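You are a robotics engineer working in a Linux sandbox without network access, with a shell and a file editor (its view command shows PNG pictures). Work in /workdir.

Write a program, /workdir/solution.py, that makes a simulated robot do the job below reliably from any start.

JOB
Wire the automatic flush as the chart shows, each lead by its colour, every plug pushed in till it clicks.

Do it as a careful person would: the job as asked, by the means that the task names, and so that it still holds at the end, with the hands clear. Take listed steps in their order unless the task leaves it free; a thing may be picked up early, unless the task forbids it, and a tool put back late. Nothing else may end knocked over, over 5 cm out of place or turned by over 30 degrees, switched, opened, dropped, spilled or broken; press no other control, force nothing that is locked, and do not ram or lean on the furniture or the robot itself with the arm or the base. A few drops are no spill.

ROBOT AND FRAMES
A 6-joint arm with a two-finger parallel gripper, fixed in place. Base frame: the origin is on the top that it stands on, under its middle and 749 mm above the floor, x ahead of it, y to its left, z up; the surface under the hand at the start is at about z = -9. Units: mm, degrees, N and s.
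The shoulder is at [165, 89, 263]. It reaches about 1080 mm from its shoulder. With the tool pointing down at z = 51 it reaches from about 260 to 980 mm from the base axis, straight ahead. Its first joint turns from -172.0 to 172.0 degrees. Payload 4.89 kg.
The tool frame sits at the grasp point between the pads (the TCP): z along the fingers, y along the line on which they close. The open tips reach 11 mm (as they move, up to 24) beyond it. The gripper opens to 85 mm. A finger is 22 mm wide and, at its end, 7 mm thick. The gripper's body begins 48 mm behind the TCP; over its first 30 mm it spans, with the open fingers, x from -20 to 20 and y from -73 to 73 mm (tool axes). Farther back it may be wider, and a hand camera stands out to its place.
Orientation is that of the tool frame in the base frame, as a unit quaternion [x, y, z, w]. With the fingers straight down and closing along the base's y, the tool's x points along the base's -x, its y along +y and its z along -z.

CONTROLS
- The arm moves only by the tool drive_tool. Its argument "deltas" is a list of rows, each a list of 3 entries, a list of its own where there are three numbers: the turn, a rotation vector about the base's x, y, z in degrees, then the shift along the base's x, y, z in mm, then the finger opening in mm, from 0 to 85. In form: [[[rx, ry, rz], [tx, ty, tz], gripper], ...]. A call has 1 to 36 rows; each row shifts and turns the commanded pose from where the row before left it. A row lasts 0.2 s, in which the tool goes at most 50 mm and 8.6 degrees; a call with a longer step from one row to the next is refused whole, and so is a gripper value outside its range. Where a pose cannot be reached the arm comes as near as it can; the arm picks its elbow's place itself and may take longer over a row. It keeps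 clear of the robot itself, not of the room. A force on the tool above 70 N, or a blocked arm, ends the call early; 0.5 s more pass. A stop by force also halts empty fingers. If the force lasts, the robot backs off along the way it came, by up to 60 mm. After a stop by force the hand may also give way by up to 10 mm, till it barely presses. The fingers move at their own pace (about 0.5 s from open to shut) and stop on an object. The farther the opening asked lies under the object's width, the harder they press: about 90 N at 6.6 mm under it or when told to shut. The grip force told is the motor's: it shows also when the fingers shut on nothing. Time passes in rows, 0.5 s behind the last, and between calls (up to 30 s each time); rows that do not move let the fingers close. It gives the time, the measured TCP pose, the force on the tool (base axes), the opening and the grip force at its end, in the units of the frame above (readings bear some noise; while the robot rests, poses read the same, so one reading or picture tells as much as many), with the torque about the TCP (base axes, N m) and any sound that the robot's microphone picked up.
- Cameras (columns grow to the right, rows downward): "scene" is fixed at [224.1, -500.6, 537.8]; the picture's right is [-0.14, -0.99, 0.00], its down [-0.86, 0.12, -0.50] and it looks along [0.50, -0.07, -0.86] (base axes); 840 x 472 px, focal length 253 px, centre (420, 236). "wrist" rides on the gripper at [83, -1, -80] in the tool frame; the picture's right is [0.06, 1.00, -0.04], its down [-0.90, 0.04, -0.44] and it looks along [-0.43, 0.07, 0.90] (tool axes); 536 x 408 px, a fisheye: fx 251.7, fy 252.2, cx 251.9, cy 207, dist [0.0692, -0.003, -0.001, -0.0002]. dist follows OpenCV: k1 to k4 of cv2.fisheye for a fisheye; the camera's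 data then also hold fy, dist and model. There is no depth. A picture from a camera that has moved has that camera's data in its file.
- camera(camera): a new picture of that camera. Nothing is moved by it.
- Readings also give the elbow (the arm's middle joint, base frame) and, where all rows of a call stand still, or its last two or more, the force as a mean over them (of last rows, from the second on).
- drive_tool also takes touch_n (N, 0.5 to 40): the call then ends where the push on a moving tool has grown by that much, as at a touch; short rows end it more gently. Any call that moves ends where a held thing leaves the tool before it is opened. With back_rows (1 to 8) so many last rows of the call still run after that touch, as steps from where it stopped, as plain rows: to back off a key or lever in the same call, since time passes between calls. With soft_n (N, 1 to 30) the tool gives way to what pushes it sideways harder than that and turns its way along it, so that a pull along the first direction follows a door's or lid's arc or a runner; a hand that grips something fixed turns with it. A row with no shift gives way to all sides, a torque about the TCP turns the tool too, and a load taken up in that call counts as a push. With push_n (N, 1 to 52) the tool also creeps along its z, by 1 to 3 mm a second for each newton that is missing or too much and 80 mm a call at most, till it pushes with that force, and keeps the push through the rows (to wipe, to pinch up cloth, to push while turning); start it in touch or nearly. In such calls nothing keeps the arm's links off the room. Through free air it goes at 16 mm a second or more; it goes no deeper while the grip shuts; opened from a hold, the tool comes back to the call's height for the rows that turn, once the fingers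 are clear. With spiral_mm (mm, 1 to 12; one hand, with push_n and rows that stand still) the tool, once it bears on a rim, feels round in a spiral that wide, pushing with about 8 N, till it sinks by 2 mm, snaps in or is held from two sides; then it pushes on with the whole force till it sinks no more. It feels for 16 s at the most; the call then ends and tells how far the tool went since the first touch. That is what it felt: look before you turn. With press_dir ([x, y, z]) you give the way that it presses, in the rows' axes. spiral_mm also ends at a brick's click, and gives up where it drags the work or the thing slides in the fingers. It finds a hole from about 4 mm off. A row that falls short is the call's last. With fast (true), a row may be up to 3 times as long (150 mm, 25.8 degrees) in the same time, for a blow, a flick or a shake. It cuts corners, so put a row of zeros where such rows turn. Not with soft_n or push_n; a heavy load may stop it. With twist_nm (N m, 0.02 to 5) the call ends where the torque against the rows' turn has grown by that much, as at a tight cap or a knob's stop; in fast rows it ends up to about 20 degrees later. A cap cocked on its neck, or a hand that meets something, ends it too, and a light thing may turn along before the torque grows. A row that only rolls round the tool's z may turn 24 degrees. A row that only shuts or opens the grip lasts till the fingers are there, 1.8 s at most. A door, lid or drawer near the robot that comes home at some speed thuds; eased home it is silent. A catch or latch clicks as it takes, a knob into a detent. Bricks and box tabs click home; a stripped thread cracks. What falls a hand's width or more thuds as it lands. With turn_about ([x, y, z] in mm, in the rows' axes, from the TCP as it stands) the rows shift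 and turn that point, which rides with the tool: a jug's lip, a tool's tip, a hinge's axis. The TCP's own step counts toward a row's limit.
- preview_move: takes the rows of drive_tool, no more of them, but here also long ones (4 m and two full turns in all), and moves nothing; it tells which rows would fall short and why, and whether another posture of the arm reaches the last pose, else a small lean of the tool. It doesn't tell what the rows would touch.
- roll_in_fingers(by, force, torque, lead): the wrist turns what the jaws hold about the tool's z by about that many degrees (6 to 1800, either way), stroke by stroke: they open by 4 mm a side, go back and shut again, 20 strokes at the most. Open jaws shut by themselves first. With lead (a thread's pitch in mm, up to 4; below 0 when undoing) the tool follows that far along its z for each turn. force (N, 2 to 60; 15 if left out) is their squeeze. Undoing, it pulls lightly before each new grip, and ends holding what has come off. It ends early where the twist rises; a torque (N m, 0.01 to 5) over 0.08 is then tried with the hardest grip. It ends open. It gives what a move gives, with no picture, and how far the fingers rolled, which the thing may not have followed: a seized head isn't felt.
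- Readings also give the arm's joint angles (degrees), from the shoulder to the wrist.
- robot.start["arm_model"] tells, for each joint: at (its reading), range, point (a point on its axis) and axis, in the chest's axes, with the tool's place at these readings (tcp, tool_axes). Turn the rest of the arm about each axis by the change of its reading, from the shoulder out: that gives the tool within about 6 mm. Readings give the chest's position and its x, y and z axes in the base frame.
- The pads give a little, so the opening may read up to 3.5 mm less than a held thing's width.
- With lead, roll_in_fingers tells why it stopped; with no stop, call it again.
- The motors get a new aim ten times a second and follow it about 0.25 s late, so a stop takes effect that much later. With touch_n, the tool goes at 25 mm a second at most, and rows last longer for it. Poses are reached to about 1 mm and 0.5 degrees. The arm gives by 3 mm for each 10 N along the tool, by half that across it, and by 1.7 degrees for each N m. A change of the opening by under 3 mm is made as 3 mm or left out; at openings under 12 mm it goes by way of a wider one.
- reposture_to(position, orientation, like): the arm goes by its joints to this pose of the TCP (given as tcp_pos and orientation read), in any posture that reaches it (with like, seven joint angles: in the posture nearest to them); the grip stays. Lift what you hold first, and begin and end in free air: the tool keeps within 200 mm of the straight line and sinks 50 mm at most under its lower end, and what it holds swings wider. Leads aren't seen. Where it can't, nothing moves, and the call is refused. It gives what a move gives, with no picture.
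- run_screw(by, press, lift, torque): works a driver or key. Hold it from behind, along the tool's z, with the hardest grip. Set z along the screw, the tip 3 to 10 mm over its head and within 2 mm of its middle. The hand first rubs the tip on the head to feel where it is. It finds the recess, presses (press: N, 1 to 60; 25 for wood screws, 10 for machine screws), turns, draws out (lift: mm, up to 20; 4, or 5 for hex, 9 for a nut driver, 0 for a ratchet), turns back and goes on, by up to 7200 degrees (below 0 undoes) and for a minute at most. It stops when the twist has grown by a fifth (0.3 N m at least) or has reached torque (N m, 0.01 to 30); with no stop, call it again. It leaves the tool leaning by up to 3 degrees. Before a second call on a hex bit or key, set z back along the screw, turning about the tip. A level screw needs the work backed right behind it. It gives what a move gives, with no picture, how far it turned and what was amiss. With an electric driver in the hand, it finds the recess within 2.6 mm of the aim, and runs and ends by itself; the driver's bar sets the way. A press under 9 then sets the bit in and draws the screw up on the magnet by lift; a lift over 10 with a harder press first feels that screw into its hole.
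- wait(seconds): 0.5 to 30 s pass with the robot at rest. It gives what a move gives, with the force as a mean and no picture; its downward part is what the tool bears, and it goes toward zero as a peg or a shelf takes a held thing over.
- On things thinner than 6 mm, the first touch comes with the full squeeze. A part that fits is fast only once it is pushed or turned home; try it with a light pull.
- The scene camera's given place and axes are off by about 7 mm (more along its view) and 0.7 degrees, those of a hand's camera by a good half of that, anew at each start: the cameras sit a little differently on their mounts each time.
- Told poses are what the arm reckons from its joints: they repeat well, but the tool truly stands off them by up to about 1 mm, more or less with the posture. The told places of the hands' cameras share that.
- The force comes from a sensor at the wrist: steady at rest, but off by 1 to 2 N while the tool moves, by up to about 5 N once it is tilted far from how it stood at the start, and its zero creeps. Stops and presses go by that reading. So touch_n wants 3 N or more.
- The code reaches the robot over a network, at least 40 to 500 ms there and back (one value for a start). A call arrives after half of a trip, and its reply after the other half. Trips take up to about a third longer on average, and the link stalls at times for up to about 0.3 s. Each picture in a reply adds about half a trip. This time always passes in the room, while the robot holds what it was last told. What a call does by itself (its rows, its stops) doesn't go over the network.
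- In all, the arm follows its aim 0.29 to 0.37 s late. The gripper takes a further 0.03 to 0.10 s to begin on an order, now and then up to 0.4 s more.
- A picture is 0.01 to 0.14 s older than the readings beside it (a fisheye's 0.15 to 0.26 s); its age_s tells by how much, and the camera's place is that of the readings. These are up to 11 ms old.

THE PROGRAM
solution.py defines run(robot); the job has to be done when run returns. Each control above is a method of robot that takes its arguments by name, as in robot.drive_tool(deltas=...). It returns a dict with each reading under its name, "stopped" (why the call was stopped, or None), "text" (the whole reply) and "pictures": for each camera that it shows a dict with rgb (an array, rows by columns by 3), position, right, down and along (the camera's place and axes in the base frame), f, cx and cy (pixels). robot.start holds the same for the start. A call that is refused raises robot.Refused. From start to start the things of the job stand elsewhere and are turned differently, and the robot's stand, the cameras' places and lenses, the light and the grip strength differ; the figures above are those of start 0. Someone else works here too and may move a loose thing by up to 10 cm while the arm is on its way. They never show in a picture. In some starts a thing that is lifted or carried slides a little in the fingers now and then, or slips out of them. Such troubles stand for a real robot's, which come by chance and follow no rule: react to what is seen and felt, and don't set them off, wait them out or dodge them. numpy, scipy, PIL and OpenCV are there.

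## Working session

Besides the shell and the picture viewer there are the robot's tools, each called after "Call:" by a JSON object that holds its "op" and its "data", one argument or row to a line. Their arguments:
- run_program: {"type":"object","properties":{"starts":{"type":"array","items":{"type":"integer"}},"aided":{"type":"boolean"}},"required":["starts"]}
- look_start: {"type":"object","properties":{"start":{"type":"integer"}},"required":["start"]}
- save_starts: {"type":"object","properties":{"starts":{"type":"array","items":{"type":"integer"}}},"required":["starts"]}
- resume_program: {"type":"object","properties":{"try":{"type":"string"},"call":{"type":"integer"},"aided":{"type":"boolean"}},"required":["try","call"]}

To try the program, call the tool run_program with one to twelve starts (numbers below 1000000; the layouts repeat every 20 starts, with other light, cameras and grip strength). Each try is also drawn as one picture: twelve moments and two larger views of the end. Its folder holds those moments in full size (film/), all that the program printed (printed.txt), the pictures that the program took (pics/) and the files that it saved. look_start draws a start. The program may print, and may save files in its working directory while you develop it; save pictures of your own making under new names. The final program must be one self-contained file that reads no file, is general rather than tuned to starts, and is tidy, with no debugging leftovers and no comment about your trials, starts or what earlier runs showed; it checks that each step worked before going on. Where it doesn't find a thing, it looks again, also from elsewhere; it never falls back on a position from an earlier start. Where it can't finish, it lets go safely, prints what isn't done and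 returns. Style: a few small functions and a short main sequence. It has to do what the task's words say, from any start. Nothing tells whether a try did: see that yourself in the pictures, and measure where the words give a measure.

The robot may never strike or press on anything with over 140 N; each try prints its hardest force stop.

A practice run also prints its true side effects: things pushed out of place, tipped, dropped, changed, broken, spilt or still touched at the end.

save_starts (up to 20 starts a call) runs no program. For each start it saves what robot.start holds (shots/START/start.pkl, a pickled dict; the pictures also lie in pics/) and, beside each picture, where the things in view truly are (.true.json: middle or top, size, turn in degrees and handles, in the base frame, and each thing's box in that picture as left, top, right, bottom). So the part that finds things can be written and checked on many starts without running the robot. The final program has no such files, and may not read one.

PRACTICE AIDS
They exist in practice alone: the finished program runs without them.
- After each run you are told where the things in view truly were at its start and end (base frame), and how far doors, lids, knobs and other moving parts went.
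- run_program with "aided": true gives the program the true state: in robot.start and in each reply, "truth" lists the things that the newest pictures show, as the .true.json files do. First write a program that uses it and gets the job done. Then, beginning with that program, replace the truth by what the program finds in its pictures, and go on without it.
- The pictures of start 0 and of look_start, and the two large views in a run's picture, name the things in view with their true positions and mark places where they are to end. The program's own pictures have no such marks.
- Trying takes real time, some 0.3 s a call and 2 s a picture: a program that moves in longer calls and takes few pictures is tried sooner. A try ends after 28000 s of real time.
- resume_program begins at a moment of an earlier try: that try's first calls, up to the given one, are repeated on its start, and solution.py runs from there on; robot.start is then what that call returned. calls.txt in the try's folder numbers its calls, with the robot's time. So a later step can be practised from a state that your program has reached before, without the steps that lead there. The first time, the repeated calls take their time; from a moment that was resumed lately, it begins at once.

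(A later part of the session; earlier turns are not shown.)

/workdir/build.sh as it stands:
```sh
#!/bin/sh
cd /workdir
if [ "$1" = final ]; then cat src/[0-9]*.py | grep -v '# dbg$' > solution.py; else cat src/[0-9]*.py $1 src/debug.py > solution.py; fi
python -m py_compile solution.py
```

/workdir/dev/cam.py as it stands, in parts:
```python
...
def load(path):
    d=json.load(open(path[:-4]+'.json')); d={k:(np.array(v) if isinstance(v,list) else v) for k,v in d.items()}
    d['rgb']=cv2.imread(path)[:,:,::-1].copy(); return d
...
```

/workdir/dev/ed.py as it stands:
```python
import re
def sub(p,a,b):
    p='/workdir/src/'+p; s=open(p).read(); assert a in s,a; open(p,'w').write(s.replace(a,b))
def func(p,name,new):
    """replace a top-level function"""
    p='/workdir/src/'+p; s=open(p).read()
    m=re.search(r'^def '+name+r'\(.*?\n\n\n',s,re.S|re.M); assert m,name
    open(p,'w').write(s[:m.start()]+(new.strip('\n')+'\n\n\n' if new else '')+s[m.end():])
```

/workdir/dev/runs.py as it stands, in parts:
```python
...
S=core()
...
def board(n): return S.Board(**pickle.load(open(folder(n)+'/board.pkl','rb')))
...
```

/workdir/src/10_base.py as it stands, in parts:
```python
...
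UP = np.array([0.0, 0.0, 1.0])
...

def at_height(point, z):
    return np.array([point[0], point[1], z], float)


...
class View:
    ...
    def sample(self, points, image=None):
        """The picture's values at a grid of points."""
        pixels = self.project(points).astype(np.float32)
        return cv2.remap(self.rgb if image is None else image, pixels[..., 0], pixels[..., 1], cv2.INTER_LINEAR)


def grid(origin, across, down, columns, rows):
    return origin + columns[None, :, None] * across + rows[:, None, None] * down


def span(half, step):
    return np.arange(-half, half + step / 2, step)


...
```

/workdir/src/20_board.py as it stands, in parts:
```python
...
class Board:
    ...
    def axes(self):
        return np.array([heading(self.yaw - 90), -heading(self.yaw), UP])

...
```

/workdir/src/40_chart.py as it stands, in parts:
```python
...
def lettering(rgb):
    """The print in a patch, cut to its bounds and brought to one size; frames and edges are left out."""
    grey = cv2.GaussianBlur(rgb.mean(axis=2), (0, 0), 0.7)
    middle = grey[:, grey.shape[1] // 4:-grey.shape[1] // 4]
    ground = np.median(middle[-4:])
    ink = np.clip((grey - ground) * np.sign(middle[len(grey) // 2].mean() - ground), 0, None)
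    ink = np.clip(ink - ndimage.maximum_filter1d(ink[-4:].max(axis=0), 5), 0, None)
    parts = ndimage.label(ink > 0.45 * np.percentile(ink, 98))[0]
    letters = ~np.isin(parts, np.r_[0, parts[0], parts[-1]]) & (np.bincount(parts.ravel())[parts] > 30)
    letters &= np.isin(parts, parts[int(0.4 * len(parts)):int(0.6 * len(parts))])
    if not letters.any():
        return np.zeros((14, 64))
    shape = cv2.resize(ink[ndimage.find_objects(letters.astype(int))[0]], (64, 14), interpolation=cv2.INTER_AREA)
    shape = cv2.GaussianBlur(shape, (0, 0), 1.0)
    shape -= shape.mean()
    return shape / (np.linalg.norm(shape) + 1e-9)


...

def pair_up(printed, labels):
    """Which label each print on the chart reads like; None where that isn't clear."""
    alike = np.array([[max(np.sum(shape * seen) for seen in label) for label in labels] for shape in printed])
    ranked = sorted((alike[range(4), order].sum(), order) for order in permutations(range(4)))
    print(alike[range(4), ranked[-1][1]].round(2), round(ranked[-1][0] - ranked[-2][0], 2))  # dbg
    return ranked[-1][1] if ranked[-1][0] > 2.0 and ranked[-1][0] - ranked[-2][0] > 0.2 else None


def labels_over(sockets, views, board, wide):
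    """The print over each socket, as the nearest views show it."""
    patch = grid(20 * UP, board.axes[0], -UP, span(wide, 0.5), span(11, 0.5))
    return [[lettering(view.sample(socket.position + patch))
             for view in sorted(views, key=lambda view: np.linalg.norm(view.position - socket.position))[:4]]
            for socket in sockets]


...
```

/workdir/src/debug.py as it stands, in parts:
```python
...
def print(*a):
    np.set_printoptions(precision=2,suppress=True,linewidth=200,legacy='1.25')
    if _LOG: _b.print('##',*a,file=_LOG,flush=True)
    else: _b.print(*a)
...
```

View /workdir/pics/a.jpg

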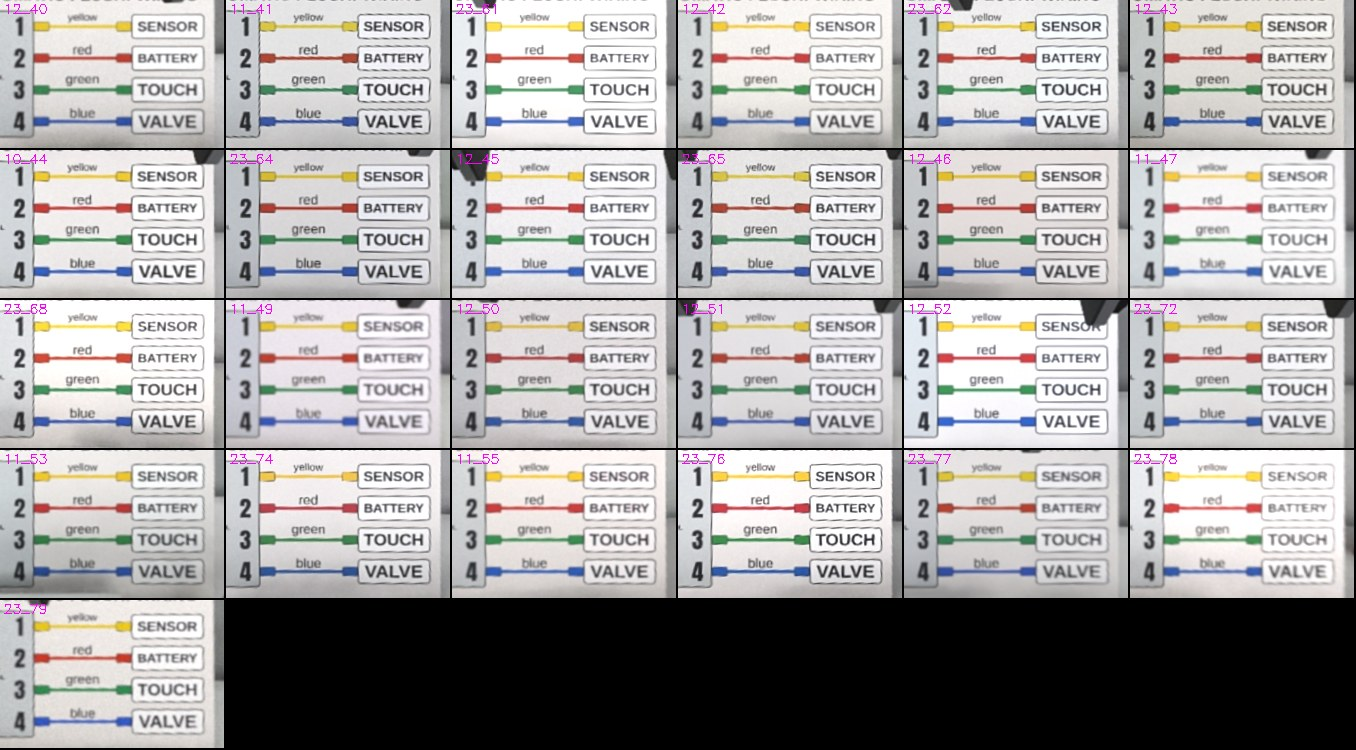

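```bash
cd /workdir/dev; cat > t13.py <<'EOF'
from runs import *
from scipy import ndimage
from itertools import permutations
R=pickle.load(open('charts.pkl','rb'))
def ink_of(rgb):
    grey = cv2.GaussianBlur(rgb.mean(axis=2), (0, 0), 0.7)
    middle = grey[:, grey.shape[1] // 4:-grey.shape[1] // 4]
    ground = np.median(middle[-4:])
    ink = np.clip((grey - ground) * np.sign(middle[len(grey) // 2].mean() - ground), 0, None)
    ink = np.clip(ink - ndimage.maximum_filter1d(ink[-4:].max(axis=0), 5), 0, None)
    parts = ndimage.label(ink > 0.45 * np.percentile(ink, 98))[0]
    letters = ~np.isin(parts, np.r_[0, parts[0], parts[-1]]) & (np.bincount(parts.ravel())[parts] > 30)
    letters &= np.isin(parts, parts[int(0.4 * len(parts)):int(0.6 * len(parts))])
    return ink,letters
def L2(rgb,k=2.2,bl=1.0,sharp=0):
    ink,letters=ink_of(rgb)
    if not letters.any(): return np.zeros((14,64))
    rows,cols=np.nonzero(letters)
    half=max(2*cols.std(),k*rows.std())
    g=np.meshgrid(np.linspace(rows.min(),rows.max(),14),cols.mean()+np.linspace(-half,half,64),indexing='ij')
    shape=ndimage.map_coordinates(ink*ndimage.binary_dilation(letters,iterations=2),g,order=1)
    shape = cv2.GaussianBlur(shape, (0, 0), bl)
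    shape -= shape.mean()
    return shape / (np.linalg.norm(shape) + 1e-9)
def ev(L,agg,centre=False):
    res={'num':[],'word':[]}
    for n,r in R.items():
        for page in r['pages']:
            for key,true in(('num',(0,1,2,3)),('word',(1,0,3,2))):
                labels=np.array([[L(p) for p in l] for l in r[key]])
                pr=np.array([L(page[y - 38:y + 38, 25:90]) if key=='num' else L(page[y - 25:y + 25, 408:616]) for y in 80+96*np.arange(4)])
                if agg=='sum':
                    lb=labels.sum(1); lb/=np.linalg.norm(lb,axis=(1,2),keepdims=True)+1e-9
                    if centre:
                        lb=lb-lb.mean(0); pr=pr-pr.mean(0)
                        lb/=np.linalg.norm(lb,axis=(1,2),keepdims=True)+1e-9;pr/=np.linalg.norm(pr,axis=(1,2),keepdims=True)+1e-9
                    A=np.einsum('iab,jab->ij',pr,lb)
                else: A=np.einsum('iab,jkab->ijk',pr,labels).max(2)
                t=A[range(4),true].sum(); o=max(A[range(4),p].sum() for p in permutations(range(4)) if p!=true)
                res[key].append((t,t-o))
    return ' | '.join(f"{k} sum {np.min(v,0)[0]:.2f}/{np.median(v,0)[0]:.2f} margin {np.min(v,0)[1]:.2f}/{np.median(v,0)[1]:.2f}" for k,v in res.items())
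for agg,c in(('max',0),('sum',0),('sum',1)):
    print(agg,c,'old',ev(S.lettering,agg,c))
    for k in (0,1.2,1.5,1.8,2.2): print(agg,c,k,ev(lambda p:L2(p,k),agg,c))
EOF
python t13.py
```

```text
max 0 old num sum 2.70/3.31 margin 0.11/0.38 | word sum 2.90/3.84 margin 0.64/1.16
max 0 0 num sum 2.77/3.66 margin 0.21/0.45 | word sum 3.26/3.81 margin 0.42/0.71
max 0 1.2 num sum 2.63/3.62 margin 0.13/0.32 | word sum 3.26/3.81 margin 0.42/0.71
max 0 1.5 num sum 2.64/3.59 margin 0.11/0.22 | word sum 3.26/3.81 margin 0.42/0.71
max 0 1.8 num sum 2.70/3.64 margin 0.09/0.18 | word sum 3.26/3.81 margin 0.42/0.71
max 0 2.2 num sum 2.74/3.69 margin 0.08/0.15 | word sum 3.26/3.81 margin 0.42/0.71
sum 0 old num sum 2.76/3.20 margin 0.21/0.38 | word sum 2.78/3.71 margin 0.56/1.20
sum 0 0 num sum 2.78/3.59 margin 0.31/0.48 | word sum 3.25/3.68 margin 0.39/0.72
sum 0 1.2 num sum 2.65/3.58 margin 0.14/0.32 | word sum 3.25/3.68 margin 0.39/0.72
sum 0 1.5 num sum 2.62/3.56 margin 0.11/0.21 | word sum 3.25/3.68 margin 0.39/0.72
sum 0 1.8 num sum 2.68/3.61 margin 0.09/0.17 | word sum 3.25/3.68 margin 0.39/0.72
sum 0 2.2 num sum 2.72/3.65 margin 0.08/0.14 | word sum 3.25/3.68 margin 0.39/0.72
sum 1 old num sum 2.35/2.57 margin 0.70/1.04 | word sum 2.75/3.71 margin 0.78/1.86
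sum 1 0 num sum 2.52/3.13 margin 0.71/1.62 | word sum 2.54/3.50 margin 0.75/1.90
sum 1 1.2 num sum 2.06/3.06 margin 0.38/1.29 | word sum 2.54/3.50 margin 0.75/1.90
sum 1 1.5 num sum 1.83/2.88 margin 0.41/1.21 | word sum 2.54/3.50 margin 0.75/1.90
sum 1 1.8 num sum 1.78/2.87 margin 0.41/1.20 | word sum 2.54/3.50 margin 0.75/1.90
sum 1 2.2 num sum 1.75/2.88 margin 0.41/1.20 | word sum 2.54/3.50 margin 0.75/1.90
```

```bash
cd /workdir/dev; python - <<'EOF'
from ed import *
f='40_chart.py'
import inspect; print(inspect.getsource(sub))
sub(f,'''    shape = cv2.resize(ink[ndimage.find_objects(letters.astype(int))[0]], (64, 14), interpolation=cv2.INTER_AREA)
    shape = cv2.GaussianBlur(shape, (0, 0), 1.0)
    shape -= shape.mean()
    return shape / (np.linalg.norm(shape) + 1e-9)
''','''    rows, columns = np.nonzero(letters)
    frame = np.meshgrid(np.linspace(rows.min(), rows.max(), 14), columns.mean() + columns.std() * np.linspace(-2, 2, 64))
    shape = ndimage.map_coordinates(ink * ndimage.binary_dilation(letters, iterations=2), frame, order=1)
    return unit((cv2.GaussianBlur(shape, (0, 0), 1.0) - shape.mean()).ravel())
''')
sub(f,'return np.zeros((14, 64))','return np.zeros(14 * 64)')
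func(f,'pair_up','''def pair_up(printed, labels):
    """Which label each print on the chart reads like, by what sets it apart; None where that isn't clear."""
    alike = unit(printed - np.mean(printed, axis=0)) @ unit(labels - np.mean(labels, axis=0)).T
    ranked = sorted((alike[range(4), order].sum(), order) for order in permutations(range(4)))
    print(alike[range(4), ranked[-1][1]].round(2), round(ranked[-1][0] - ranked[-2][0], 2))  # dbg
    return ranked[-1][1] if ranked[-1][0] > 1.6 and ranked[-1][0] - ranked[-2][0] > 0.4 else None
''')
func(f,'labels_over','''def labels_over(sockets, views, board, wide):
    """The print over each socket, as the nearest views together show it."""
    patch = grid(20 * UP, board.axes[0], -UP, span(wide, 0.5), span(11, 0.5))
    return [unit(sum(lettering(view.sample(socket.position + patch))
                     for view in sorted(views, key=lambda view: np.linalg.norm(view.position - socket.position))[:4]))
            for socket in sockets]
''')
sub('10_base.py','''def at_height(point, z):''','''def unit(vectors):
    return vectors / (np.linalg.norm(vectors, axis=-1, keepdims=True) + 1e-9)


def at_height(point, z):''')
EOF
cat > t14.py <<'EOF'
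from runs import *
R=pickle.load(open('charts.pkl','rb'))
for n,r in R.items():
  for page in r['pages']:
    o=[]
    for key in('num','word'):
        labels=[S.unit(sum(S.lettering(p) for p in l)) for l in r[key]]
        pr=tuple(S.lettering(page[y - 38:y + 38, 25:90]) if key=='num' else S.lettering(page[y - 25:y + 25, 408:616]) for y in 80+96*np.arange(4))
        S.print=lambda *a:o.append(a)
        o.append(S.pair_up(pr,labels))
    print(n,o)
EOF
python t14.py | sed 's/array//g'; awk 'length>120 && !/# dbg$/ {print FILENAME": "FNR}' ../src/[0-9]*.py
```

```text
def sub(p,a,b):
    p='/workdir/src/'+p; s=open(p).read(); assert a in s,a; open(p,'w').write(s.replace(a,b))

12_40 [(([0.64, 0.81, 0.72, 0.93]), 1.63), (0, 1, 2, 3), (([0.62, 0.88, 0.89, 0.46]), 1.1), (1, 0, 3, 2)]
11_41 [(([0.54, 0.74, 0.58, 0.94]), 1.21), (0, 1, 2, 3), (([0.95, 0.91, 0.95, 0.93]), 2.07), (1, 0, 3, 2)]
23_61 [(([0.57, 0.82, 0.7 , 0.93], dtype=float32), 1.6), (0, 1, 2, 3), (([0.95, 0.96, 0.95, 0.92]), 2.12), (1, 0, 3, 2)]
12_42 [(([0.7 , 0.77, 0.71, 0.94]), 1.57), (0, 1, 2, 3), (([0.81, 0.9 , 0.91, 0.91]), 1.76), (1, 0, 3, 2)]
23_62 [(([0.69, 0.89, 0.79, 0.93]), 1.84), (0, 1, 2, 3), (([0.9 , 0.93, 0.91, 0.8 ]), 2.07), (1, 0, 3, 2)]
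12_43 [(([0.69, 0.82, 0.8 , 0.94]), 1.72), (0, 1, 2, 3), (([0.87, 0.95, 0.96, 0.86]), 2.04), (1, 0, 3, 2)]
10_44 [(([0.62, 0.86, 0.84, 0.92]), 1.7), (0, 1, 2, 3), (([0.81, 0.91, 0.95, 0.8 ]), 1.97), (1, 0, 3, 2)]
23_64 [(([0.7 , 0.87, 0.8 , 0.91]), 1.71), (0, 1, 2, 3), (([0.84, 0.92, 0.94, 0.81]), 1.92), (1, 0, 3, 2)]
12_45 [(([0.1 , 0.77, 0.76, 0.89]), 0.71), (0, 1, 2, 3), (([0.74, 0.91, 0.95, 0.89]), 2.03), (1, 0, 3, 2)]
23_65 [(([0.62, 0.86, 0.79, 0.91]), 1.72), (0, 1, 2, 3), (([0.86, 0.95, 0.89, 0.89]), 1.86), (1, 0, 3, 2)]
12_46 [(([0.6 , 0.81, 0.81, 0.89]), 1.61), (0, 1, 2, 3), (([0.88, 0.93, 0.94, 0.87]), 2.03), (1, 0, 3, 2)]
11_47 [(([0.68, 0.82, 0.8 , 0.92], dtype=float32), 1.77), (0, 1, 2, 3), (([0.84, 0.93, 0.89, 0.92]), 1.69), (1, 0, 3, 2)]
23_68 [(([0.63, 0.87, 0.83, 0.93]), 1.77), (0, 1, 2, 3), (([0.9 , 0.95, 0.95, 0.91]), 2.02), (1, 0, 3, 2)]
11_49 [(([0.59, 0.76, 0.77, 0.92], dtype=float32), 1.54), (0, 1, 2, 3), (([0.83, 0.89, 0.94, 0.93]), 1.72), (1, 0, 3, 2)]
12_50 [(([0.68, 0.79, 0.68, 0.96], dtype=float32), 1.51), (0, 1, 2, 3), (([0.86, 0.91, 0.92, 0.7 ]), 1.9), (1, 0, 3, 2)]
12_51 [(([0.65, 0.84, 0.79, 0.94], dtype=float32), 1.78), (0, 1, 2, 3), (([0.84, 0.87, 0.93, 0.79]), 1.85), (1, 0, 3, 2)]
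12_52 [(([0.66, 0.82, 0.8 , 0.91]), 1.75), (0, 1, 2, 3), (([0.05, 0.84, 0.9 , 0.75]), 0.75), (1, 0, 3, 2)]
23_72 [(([0.59, 0.74, 0.8 , 0.94]), 1.45), (0, 1, 2, 3), (([0.84, 0.87, 0.93, 0.59]), 1.73), (1, 0, 3, 2)]
11_53 [(([0.63, 0.83, 0.75, 0.92], dtype=float32), 1.77), (0, 1, 2, 3), (([0.84, 0.91, 0.87, 0.57]), 1.73), (1, 0, 3, 2)]
23_74 [(([0.59, 0.88, 0.8 , 0.93]), 1.7), (0, 1, 2, 3), (([0.92, 0.95, 0.95, 0.85]), 2.16), (1, 0, 3, 2)]
11_55 [(([0.64, 0.83, 0.72, 0.96]), 1.7), (0, 1, 2, 3), (([0.94, 0.96, 0.95, 0.89]), 1.93), (1, 0, 3, 2)]
23_76 [(([0.65, 0.8 , 0.77, 0.94]), 1.62), (0, 1, 2, 3), (([0.85, 0.86, 0.95, 0.87]), 2.08), (1, 0, 3, 2)]
23_77 [(([0.65, 0.82, 0.72, 0.93], dtype=float32), 1.52), (0, 1, 2, 3), (([0.87, 0.9 , 0.94, 0.79]), 1.96), (1, 0, 3, 2)]
23_78 [(([0.72, 0.85, 0.71, 0.93]), 1.62), (0, 1, 2, 3), (([0.83, 0.89, 0.91, 0.76]), 1.9), (1, 0, 3, 2)]
23_79 [(([0.56, 0.82, 0.76, 0.93]), 1.61), (0, 1, 2, 3), (([0.82, 0.89, 0.89, 0.5 ]), 1.56), (1, 0, 3, 2)]
23_79 [(([0.59, 0.82, 0.73, 0.94]), 1.54), (0, 1, 2, 3), (([0.82, 0.86, 0.92, 0.64]), 1.76), (1, 0, 3, 2)]
23_79 [(([0.54, 0.79, 0.74, 0.94]), 1.54), (0, 1, 2, 3), (([0.87, 0.92, 0.95, 0.74]), 2.02), (1, 0, 3, 2)]
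23_79 [(([0.6 , 0.82, 0.71, 0.95]), 1.56), (0, 1, 2, 3), (([0.84, 0.9 , 0.94, 0.78]), 1.89), (1, 0, 3, 2)]
23_79 [(([0.59, 0.85, 0.71, 0.95]), 1.49), (0, 1, 2, 3), (([0.74, 0.86, 0.89, 0.55]), 1.51), (1, 0, 3, 2)]
../src/40_chart.py: 16
```

```bash
cd /workdir/dev; python - <<'EOF'
from ed import *
sub('40_chart.py','''    frame = np.meshgrid(np.linspace(rows.min(), rows.max(), 14), columns.mean() + columns.std() * np.linspace(-2, 2, 64))
''','''    frame = np.meshgrid(np.linspace(rows.min(), rows.max(), 14),
                        columns.mean() + columns.std() * np.linspace(-2, 2, 64))
''')
EOF
cd ..; ./build.sh; wc solution.py
```

```text
 1023  6028 51030 solution.py
```

Call:
{"op": "run_program", "data": {
  "starts": [100,103,106,107,109,110,111,113,115,119]
}}

```text
start 100: the program ran to its end; ended at 762 s after 348 calls; force stops 0; side effects: none; picture: runs/024_start100/film.png
truly, at the start (base frame, mm): yellow lead middle [426.0, -259.0, -6.0]; yellow plug middle [571.0, -253.0, -2.0], turned -98.0 degrees; yellow plug middle [563.0, -305.0, -2.0], turned 81.0 degrees; red lead middle [840.0, -69.0, -6.0]; red plug middle [719.0, -90.0, -2.0], turned 113.0 degrees; red plug middle [696.0, -142.0, -2.0], turned -61.0 degrees; green lead middle [831.0, -187.0, -6.0]; green plug middle [673.0, -179.0, -2.0], turned -82.0 degrees; green plug middle [719.0, -279.0, -2.0], turned 96.0 degrees; blue lead middle [306.0, -194.0, -5.0]; blue plug middle [433.0, -158.0, -2.0], turned -122.0 degrees; blue plug middle [455.0, -257.0, -2.0], turned 91.0 degrees; wiring chart middle [517.0, -591.0, 115.0], turned 179.0 degrees; carton of fuses middle [21.0, -574.0, 13.0], turned -126.0 degrees
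truly, at the end (base frame, mm): yellow lead middle [648.0, -246.0, 11.0]; yellow plug middle [612.0, -368.0, 40.0], turned -179.0 degrees; yellow plug middle [746.0, -358.0, 40.0], turned -12.0 degrees; red lead middle [723.0, -247.0, 15.0]; red plug middle [566.0, -371.0, 40.0], turned 178.0 degrees; red plug middle [896.0, -348.0, 40.0], turned -178.0 degrees; green lead middle [339.0, -321.0, 10.0]; green plug middle [188.0, -399.0, 40.0], turned -174.0 degrees; green plug middle [519.0, -375.0, 40.0], turned 147.0 degrees; blue lead middle [361.0, -279.0, 15.0]; blue plug middle [472.0, -379.0, 40.0], turned -163.0 degrees; blue plug middle [338.0, -388.0, 40.0], turned 2.0 degrees; carton of fuses middle [21.0, -574.0, 13.0], turned -126.0 degrees; wiring chart middle [517.0, -591.0, 115.0], turned 179.0 degrees

start 103: the program ran to its end; ended at 881 s after 470 calls; force stops 0; side effects: none; picture: runs/024_start103/film.png
truly, at the start (base frame, mm): yellow lead middle [82.0, -628.0, 1.0]; yellow plug middle [142.0, -497.0, 5.0], turned -59.0 degrees; yellow plug middle [244.0, -602.0, 5.0], turned -92.0 degrees; red lead middle [93.0, -313.0, 1.0]; red plug middle [74.0, -465.0, 5.0], turned 16.0 degrees; red plug middle [123.0, -444.0, 5.0], turned -7.0 degrees; green lead middle [336.0, -317.0, 1.0]; green plug middle [298.0, -413.0, 5.0], turned -19.0 degrees; green plug middle [294.0, -477.0, 5.0], turned 134.0 degrees; blue lead middle [294.0, -774.0, 1.0]; blue plug middle [257.0, -632.0, 5.0], turned -163.0 degrees; blue plug middle [351.0, -634.0, 5.0], turned -10.0 degrees
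truly, at the end (base frame, mm): yellow lead middle [239.0, -424.0, 23.0]; yellow plug middle [377.0, -338.0, 47.0], turned -87.0 degrees; yellow plug middle [363.0, -473.0, 48.0], turned -99.0 degrees; red lead middle [345.0, -314.0, 32.0]; red plug middle [392.0, -189.0, 47.0], turned -94.0 degrees; red plug middle [359.0, -518.0, 47.0], turned -98.0 degrees; green lead middle [238.0, -516.0, 10.0]; green plug middle [355.0, -565.0, 47.0], turned 89.0 degrees; green plug middle [356.0, -574.0, 5.0], turned -168.0 degrees; blue lead middle [329.0, -770.0, 15.0]; blue plug middle [336.0, -746.0, 47.0], turned 110.0 degrees; blue plug middle [355.0, -624.0, 5.0], turned 174.0 degrees; wiring chart middle [594.0, -476.0, 127.0], turned -87.0 degrees

start 106: the program ran to its end; ended at 891 s after 418 calls; force stops 0; side effects: none; picture: runs/024_start106/film.png
truly, at the start (base frame, mm): yellow lead middle [236.0, -646.0, 3.0]; yellow plug middle [194.0, -475.0, 6.0], turned 5.0 degrees; yellow plug middle [303.0, -537.0, 6.0], turned -11.0 degrees; red lead middle [227.0, -282.0, 2.0]; red plug middle [157.0, -393.0, 6.0], turned -39.0 degrees; red plug middle [231.0, -443.0, 6.0], turned -180.0 degrees; green lead middle [310.0, -300.0, 2.0]; green plug middle [264.0, -450.0, 6.0], turned -1.0 degrees; green plug middle [331.0, -433.0, 6.0], turned -17.0 degrees; blue lead middle [240.0, -810.0, 3.0]; blue plug middle [242.0, -667.0, 6.0], turned -162.0 degrees; blue plug middle [265.0, -677.0, 7.0], turned -59.0 degrees; wiring chart middle [608.0, -588.0, 131.0], turned -86.0 degrees; carton of cable ties middle [607.0, -38.0, 22.0], turned -145.0 degrees
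truly, at the end (base frame, mm): yellow lead middle [246.0, -404.0, 19.0]; yellow plug middle [382.0, -316.0, 50.0], turned -89.0 degrees; yellow plug middle [376.0, -447.0, 50.0], turned -86.0 degrees; red lead middle [272.0, -321.0, 23.0]; red plug middle [374.0, -496.0, 50.0], turned 89.0 degrees; red plug middle [388.0, -166.0, 50.0], turned -93.0 degrees; green lead middle [252.0, -706.0, 28.0]; green plug middle [372.0, -545.0, 50.0], turned 76.0 degrees; green plug middle [358.0, -875.0, 50.0], turned -93.0 degrees; blue lead middle [265.0, -623.0, 24.0]; blue plug middle [370.0, -594.0, 50.0], turned 91.0 degrees; blue plug middle [365.0, -725.0, 50.0], turned 88.0 degrees; carton of fuses middle [582.0, -1034.0, 69.0], turned -20.0 degrees; wiring chart middle [608.0, -588.0, 131.0], turned -86.0 degrees

start 107: the program ran to its end; ended at 703 s after 346 calls; force stops 0; side effects: none; picture: runs/024_start107/film.png
truly, at the start (base frame, mm): yellow lead middle [188.0, -710.0, -6.0]; yellow plug middle [84.0, -614.0, -2.0], turned -128.0 degrees; yellow plug middle [183.0, -550.0, -2.0], turned 12.0 degrees; red lead middle [205.0, -328.0, -6.0]; red plug middle [129.0, -425.0, -2.0], turned 179.0 degrees; red plug middle [180.0, -488.0, -2.0], turned -44.0 degrees; green lead middle [271.0, -411.0, -5.0]; green plug middle [284.0, -487.0, -2.0], turned 37.0 degrees; green plug middle [250.0, -589.0, -2.0], turned -179.0 degrees; blue lead middle [209.0, -832.0, -5.0]; blue plug middle [259.0, -706.0, -2.0], turned -60.0 degrees; blue plug middle [346.0, -750.0, -2.0], turned -36.0 degrees
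truly, at the end (base frame, mm): yellow lead middle [337.0, -417.0, 15.0]; yellow plug middle [362.0, -339.0, 41.0], turned -86.0 degrees; yellow plug middle [360.0, -472.0, 41.0], turned 69.0 degrees; red lead middle [302.0, -336.0, 17.0]; red plug middle [365.0, -189.0, 41.0], turned -88.0 degrees; red plug middle [360.0, -520.0, 41.0], turned -104.0 degrees; green lead middle [245.0, -734.0, 13.0]; green plug middle [354.0, -899.0, 41.0], turned 90.0 degrees; green plug middle [359.0, -568.0, 41.0], turned -96.0 degrees; blue lead middle [251.0, -681.0, 10.0]; blue plug middle [357.0, -749.0, 41.0], turned 75.0 degrees; blue plug middle [358.0, -616.0, 41.0], turned -94.0 degrees; carton of fuses middle [549.0, -1019.0, 12.0], turned -128.0 degrees

start 109: the program ran to its end; ended at 1244 s after 582 calls; force stops 0; side effects: none; picture: runs/024_start109/film.png
truly, at the start (base frame, mm): yellow lead middle [215.0, -603.0, 2.0]; yellow plug middle [191.0, -452.0, 7.0], turned 6.0 degrees; yellow plug middle [272.0, -470.0, 7.0], turned 165.0 degrees; red lead middle [109.0, -431.0, 2.0]; red plug middle [57.0, -576.0, 7.0], turned 154.0 degrees; red plug middle [112.0, -566.0, 7.0], turned -21.0 degrees; green lead middle [328.0, -397.0, 2.0]; green plug middle [293.0, -535.0, 7.0], turned -2.0 degrees; green plug middle [308.0, -540.0, 7.0], turned 166.0 degrees; blue lead middle [257.0, -779.0, 2.0]; blue plug middle [315.0, -642.0, 7.0], turned 141.0 degrees; blue plug middle [332.0, -676.0, 7.0], turned -172.0 degrees; wiring chart middle [609.0, -594.0, 126.0], turned -90.0 degrees
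truly, at the end (base frame, mm): yellow lead middle [276.0, -412.0, 22.0]; yellow plug middle [365.0, -334.0, 50.0], turned -77.0 degrees; yellow plug middle [361.0, -466.0, 50.0], turned -94.0 degrees; red lead middle [267.0, -348.0, 38.0]; red plug middle [370.0, -184.0, 50.0], turned -92.0 degrees; red plug middle [359.0, -514.0, 50.0], turned -115.0 degrees; green lead middle [269.0, -724.0, 25.0]; green plug middle [358.0, -564.0, 50.0], turned 114.0 degrees; green plug middle [347.0, -893.0, 51.0], turned 83.0 degrees; blue lead middle [225.0, -673.0, 27.0]; blue plug middle [356.0, -613.0, 50.0], turned -95.0 degrees; blue plug middle [352.0, -744.0, 50.0], turned 89.0 degrees; carton of fuses middle [535.0, -1058.0, 73.0], turned -144.0 degrees

start 110: the program ran to its end; ended at 785 s after 392 calls; force stops 0; side effects: none; picture: runs/024_start110/film.png
truly, at the start (base frame, mm): yellow lead middle [56.0, -740.0, -2.0]; yellow plug middle [107.0, -609.0, 2.0], turned -26.0 degrees; yellow plug middle [153.0, -630.0, 2.0], turned -56.0 degrees; red lead middle [77.0, -307.0, -2.0]; red plug middle [120.0, -427.0, 2.0], turned -132.0 degrees; red plug middle [171.0, -432.0, 2.0], turned -149.0 degrees; green lead middle [261.0, -344.0, -2.0]; green plug middle [242.0, -488.0, 2.0], turned 3.0 degrees; green plug middle [293.0, -486.0, 2.0], turned -178.0 degrees; blue lead middle [269.0, -738.0, -2.0]; blue plug middle [205.0, -590.0, 2.0], turned -170.0 degrees; blue plug middle [326.0, -604.0, 2.0], turned -179.0 degrees; wiring chart middle [619.0, -451.0, 128.0], turned -89.0 degrees
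truly, at the end (base frame, mm): yellow lead middle [268.0, -446.0, 16.0]; yellow plug middle [373.0, -473.0, 44.0], turned -47.0 degrees; yellow plug middle [377.0, -339.0, 45.0], turned 93.0 degrees; red lead middle [310.0, -326.0, 24.0]; red plug middle [382.0, -189.0, 45.0], turned -87.0 degrees; red plug middle [372.0, -520.0, 44.0], turned 130.0 degrees; green lead middle [253.0, -730.0, 17.0]; green plug middle [360.0, -898.0, 44.0], turned 86.0 degrees; green plug middle [371.0, -568.0, 44.0], turned -96.0 degrees; blue lead middle [267.0, -608.0, 22.0]; blue plug middle [369.0, -615.0, 44.0], turned -84.0 degrees; blue plug middle [365.0, -748.0, 44.0], turned 47.0 degrees; carton of fuses middle [547.0, -1063.0, 19.0], turned -128.0 degrees

start 111: the program ran to its end; ended at 1575 s after 649 calls; force stops 0; side effects: none; picture: runs/024_start111/film.png
truly, at the start (base frame, mm): yellow lead middle [379.0, -286.0, -4.0]; yellow plug middle [491.0, -326.0, -1.0], turned 106.0 degrees; yellow plug middle [530.0, -275.0, -1.0], turned 104.0 degrees; red lead middle [651.0, -132.0, -5.0]; red plug middle [498.0, -156.0, -1.0], turned 101.0 degrees; red plug middle [542.0, -221.0, -1.0], turned 122.0 degrees; green lead middle [811.0, -309.0, -5.0]; green plug middle [720.0, -238.0, -1.0], turned 103.0 degrees; green plug middle [633.0, -341.0, -1.0], turned 87.0 degrees; blue lead middle [258.0, -267.0, -5.0]; blue plug middle [381.0, -337.0, -1.0], turned -71.0 degrees; blue plug middle [343.0, -364.0, -1.0], turned 55.0 degrees
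truly, at the end (base frame, mm): yellow lead middle [451.0, -183.0, 3.0]; yellow plug middle [470.0, -262.0, -1.0], turned 53.0 degrees; yellow plug middle [601.0, -214.0, -1.0], turned -164.0 degrees; red lead middle [472.0, -130.0, -3.0]; red plug middle [330.0, -189.0, -1.0], turned 137.0 degrees; red plug middle [510.0, -276.0, 2.0], turned -51.0 degrees; green lead middle [423.0, -257.0, 8.0]; green plug middle [275.0, -286.0, 0.0], turned 168.0 degrees; green plug middle [500.0, -407.0, 42.0], turned 171.0 degrees; blue lead middle [417.0, -197.0, 1.0]; blue plug middle [496.0, -280.0, -1.0], turned -7.0 degrees; blue plug middle [557.0, -155.0, 0.0], turned -55.0 degrees

start 113: the program ran to its end; ended at 1070 s after 460 calls; force stops 0; side effects: none; picture: runs/024_start113/film.png
truly, at the start (base frame, mm): yellow lead middle [448.0, -266.0, -3.0]; yellow plug middle [550.0, -162.0, 1.0], turned -145.0 degrees; yellow plug middle [581.0, -204.0, 1.0], turned 125.0 degrees; red lead middle [745.0, -52.0, -4.0]; red plug middle [613.0, -117.0, 1.0], turned 115.0 degrees; red plug middle [628.0, -129.0, 1.0], turned 120.0 degrees; green lead middle [922.0, -305.0, -4.0]; green plug middle [802.0, -253.0, 1.0], turned 63.0 degrees; green plug middle [767.0, -329.0, 1.0], turned 87.0 degrees; blue lead middle [423.0, -222.0, -2.0]; blue plug middle [561.0, -275.0, 0.0], turned 61.0 degrees; blue plug middle [519.0, -321.0, 1.0], turned 77.0 degrees; carton of fuses middle [84.0, -526.0, 16.0], turned -122.0 degrees; wiring chart middle [503.0, -535.0, 119.0], turned -178.0 degrees
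truly, at the end (base frame, mm): yellow lead middle [617.0, -246.0, 28.0]; yellow plug middle [770.0, -324.0, 44.0], turned -175.0 degrees; yellow plug middle [639.0, -329.0, 44.0], turned -6.0 degrees; red lead middle [781.0, -256.0, 25.0]; red plug middle [920.0, -319.0, 45.0], turned -178.0 degrees; red plug middle [590.0, -331.0, 44.0], turned 4.0 degrees; green lead middle [365.0, -271.0, 34.0]; green plug middle [211.0, -345.0, 45.0], turned -1.0 degrees; green plug middle [540.0, -333.0, 44.0], turned 5.0 degrees; blue lead middle [436.0, -217.0, 23.0]; blue plug middle [492.0, -334.0, 44.0], turned 2.0 degrees; blue plug middle [361.0, -339.0, 44.0], turned 2.0 degrees; carton of fuses middle [84.0, -526.0, 16.0], turned -122.0 degrees; wiring chart middle [503.0, -535.0, 119.0], turned -178.0 degrees

start 115: the program ran to its end; ended at 969 s after 410 calls; force stops 0; side effects: none; picture: runs/024_start115/film.png
truly, at the start (base frame, mm): yellow lead middle [56.0, -671.0, -2.0]; yellow plug middle [112.0, -529.0, 2.0], turned -26.0 degrees; yellow plug middle [186.0, -604.0, 2.0], turned -62.0 degrees; red lead middle [177.0, -331.0, -2.0]; red plug middle [181.0, -475.0, 2.0], turned -1.0 degrees; red plug middle [117.0, -455.0, 1.0], turned 172.0 degrees; green lead middle [261.0, -375.0, -2.0]; green plug middle [247.0, -543.0, 2.0], turned 18.0 degrees; green plug middle [299.0, -480.0, 2.0], turned 169.0 degrees; blue lead middle [293.0, -785.0, -2.0]; blue plug middle [328.0, -665.0, 2.0], turned 172.0 degrees; blue plug middle [350.0, -643.0, 2.0], turned 4.0 degrees; wiring chart middle [607.0, -498.0, 127.0], turned -99.0 degrees
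truly, at the end (base frame, mm): yellow lead middle [240.0, -381.0, 16.0]; yellow plug middle [381.0, -314.0, 43.0], turned -89.0 degrees; yellow plug middle [370.0, -447.0, 43.0], turned 21.0 degrees; red lead middle [316.0, -290.0, 28.0]; red plug middle [367.0, -494.0, 43.0], turned -96.0 degrees; green lead middle [237.0, -690.0, 18.0]; green plug middle [334.0, -871.0, 43.0], turned -111.0 degrees; green plug middle [363.0, -541.0, 43.0], turned -105.0 degrees; blue lead middle [232.0, -661.0, 16.0]; blue plug middle [347.0, -721.0, 43.0], turned 84.0 degrees; blue plug middle [359.0, -586.0, 43.0], turned 81.0 degrees; carton of fuses middle [576.0, -1027.0, 19.0], turned -129.0 degrees

start 119: the program ran to its end; ended at 711 s after 355 calls; force stops 0; side effects: none; picture: runs/024_start119/film.png
truly, at the start (base frame, mm): yellow lead middle [205.0, -683.0, 0.0]; yellow plug middle [139.0, -557.0, 4.0], turned 33.0 degrees; yellow plug middle [189.0, -539.0, 4.0], turned -179.0 degrees; red lead middle [168.0, -319.0, 0.0]; red plug middle [102.0, -456.0, 4.0], turned 170.0 degrees; red plug middle [196.0, -464.0, 4.0], turned 167.0 degrees; green lead middle [308.0, -417.0, 0.0]; green plug middle [355.0, -574.0, 4.0], turned 34.0 degrees; green plug middle [362.0, -513.0, 4.0], turned -5.0 degrees; blue lead middle [312.0, -779.0, 0.0]; blue plug middle [289.0, -634.0, 4.0], turned -1.0 degrees; blue plug middle [336.0, -646.0, 4.0], turned -145.0 degrees; wiring chart middle [648.0, -439.0, 125.0], turned -90.0 degrees; carton of cable ties middle [583.0, -42.0, 49.0], turned -117.0 degrees
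truly, at the end (base frame, mm): yellow lead middle [325.0, -333.0, 19.0]; yellow plug middle [391.0, -445.0, 46.0], turned 87.0 degrees; red lead middle [344.0, -300.0, 20.0]; red plug middle [391.0, -491.0, 46.0], turned -105.0 degrees; green lead middle [288.0, -700.0, 30.0]; green plug middle [390.0, -538.0, 46.0], turned -94.0 degrees; green plug middle [386.0, -869.0, 46.0], turned -83.0 degrees; blue lead middle [352.0, -688.0, 15.0]; blue plug middle [390.0, -584.0, 46.0], turned -98.0 degrees; blue plug middle [388.0, -719.0, 46.0], turned 105.0 degrees; carton of fuses middle [634.0, -1040.0, 21.0], turned -112.0 degrees
```

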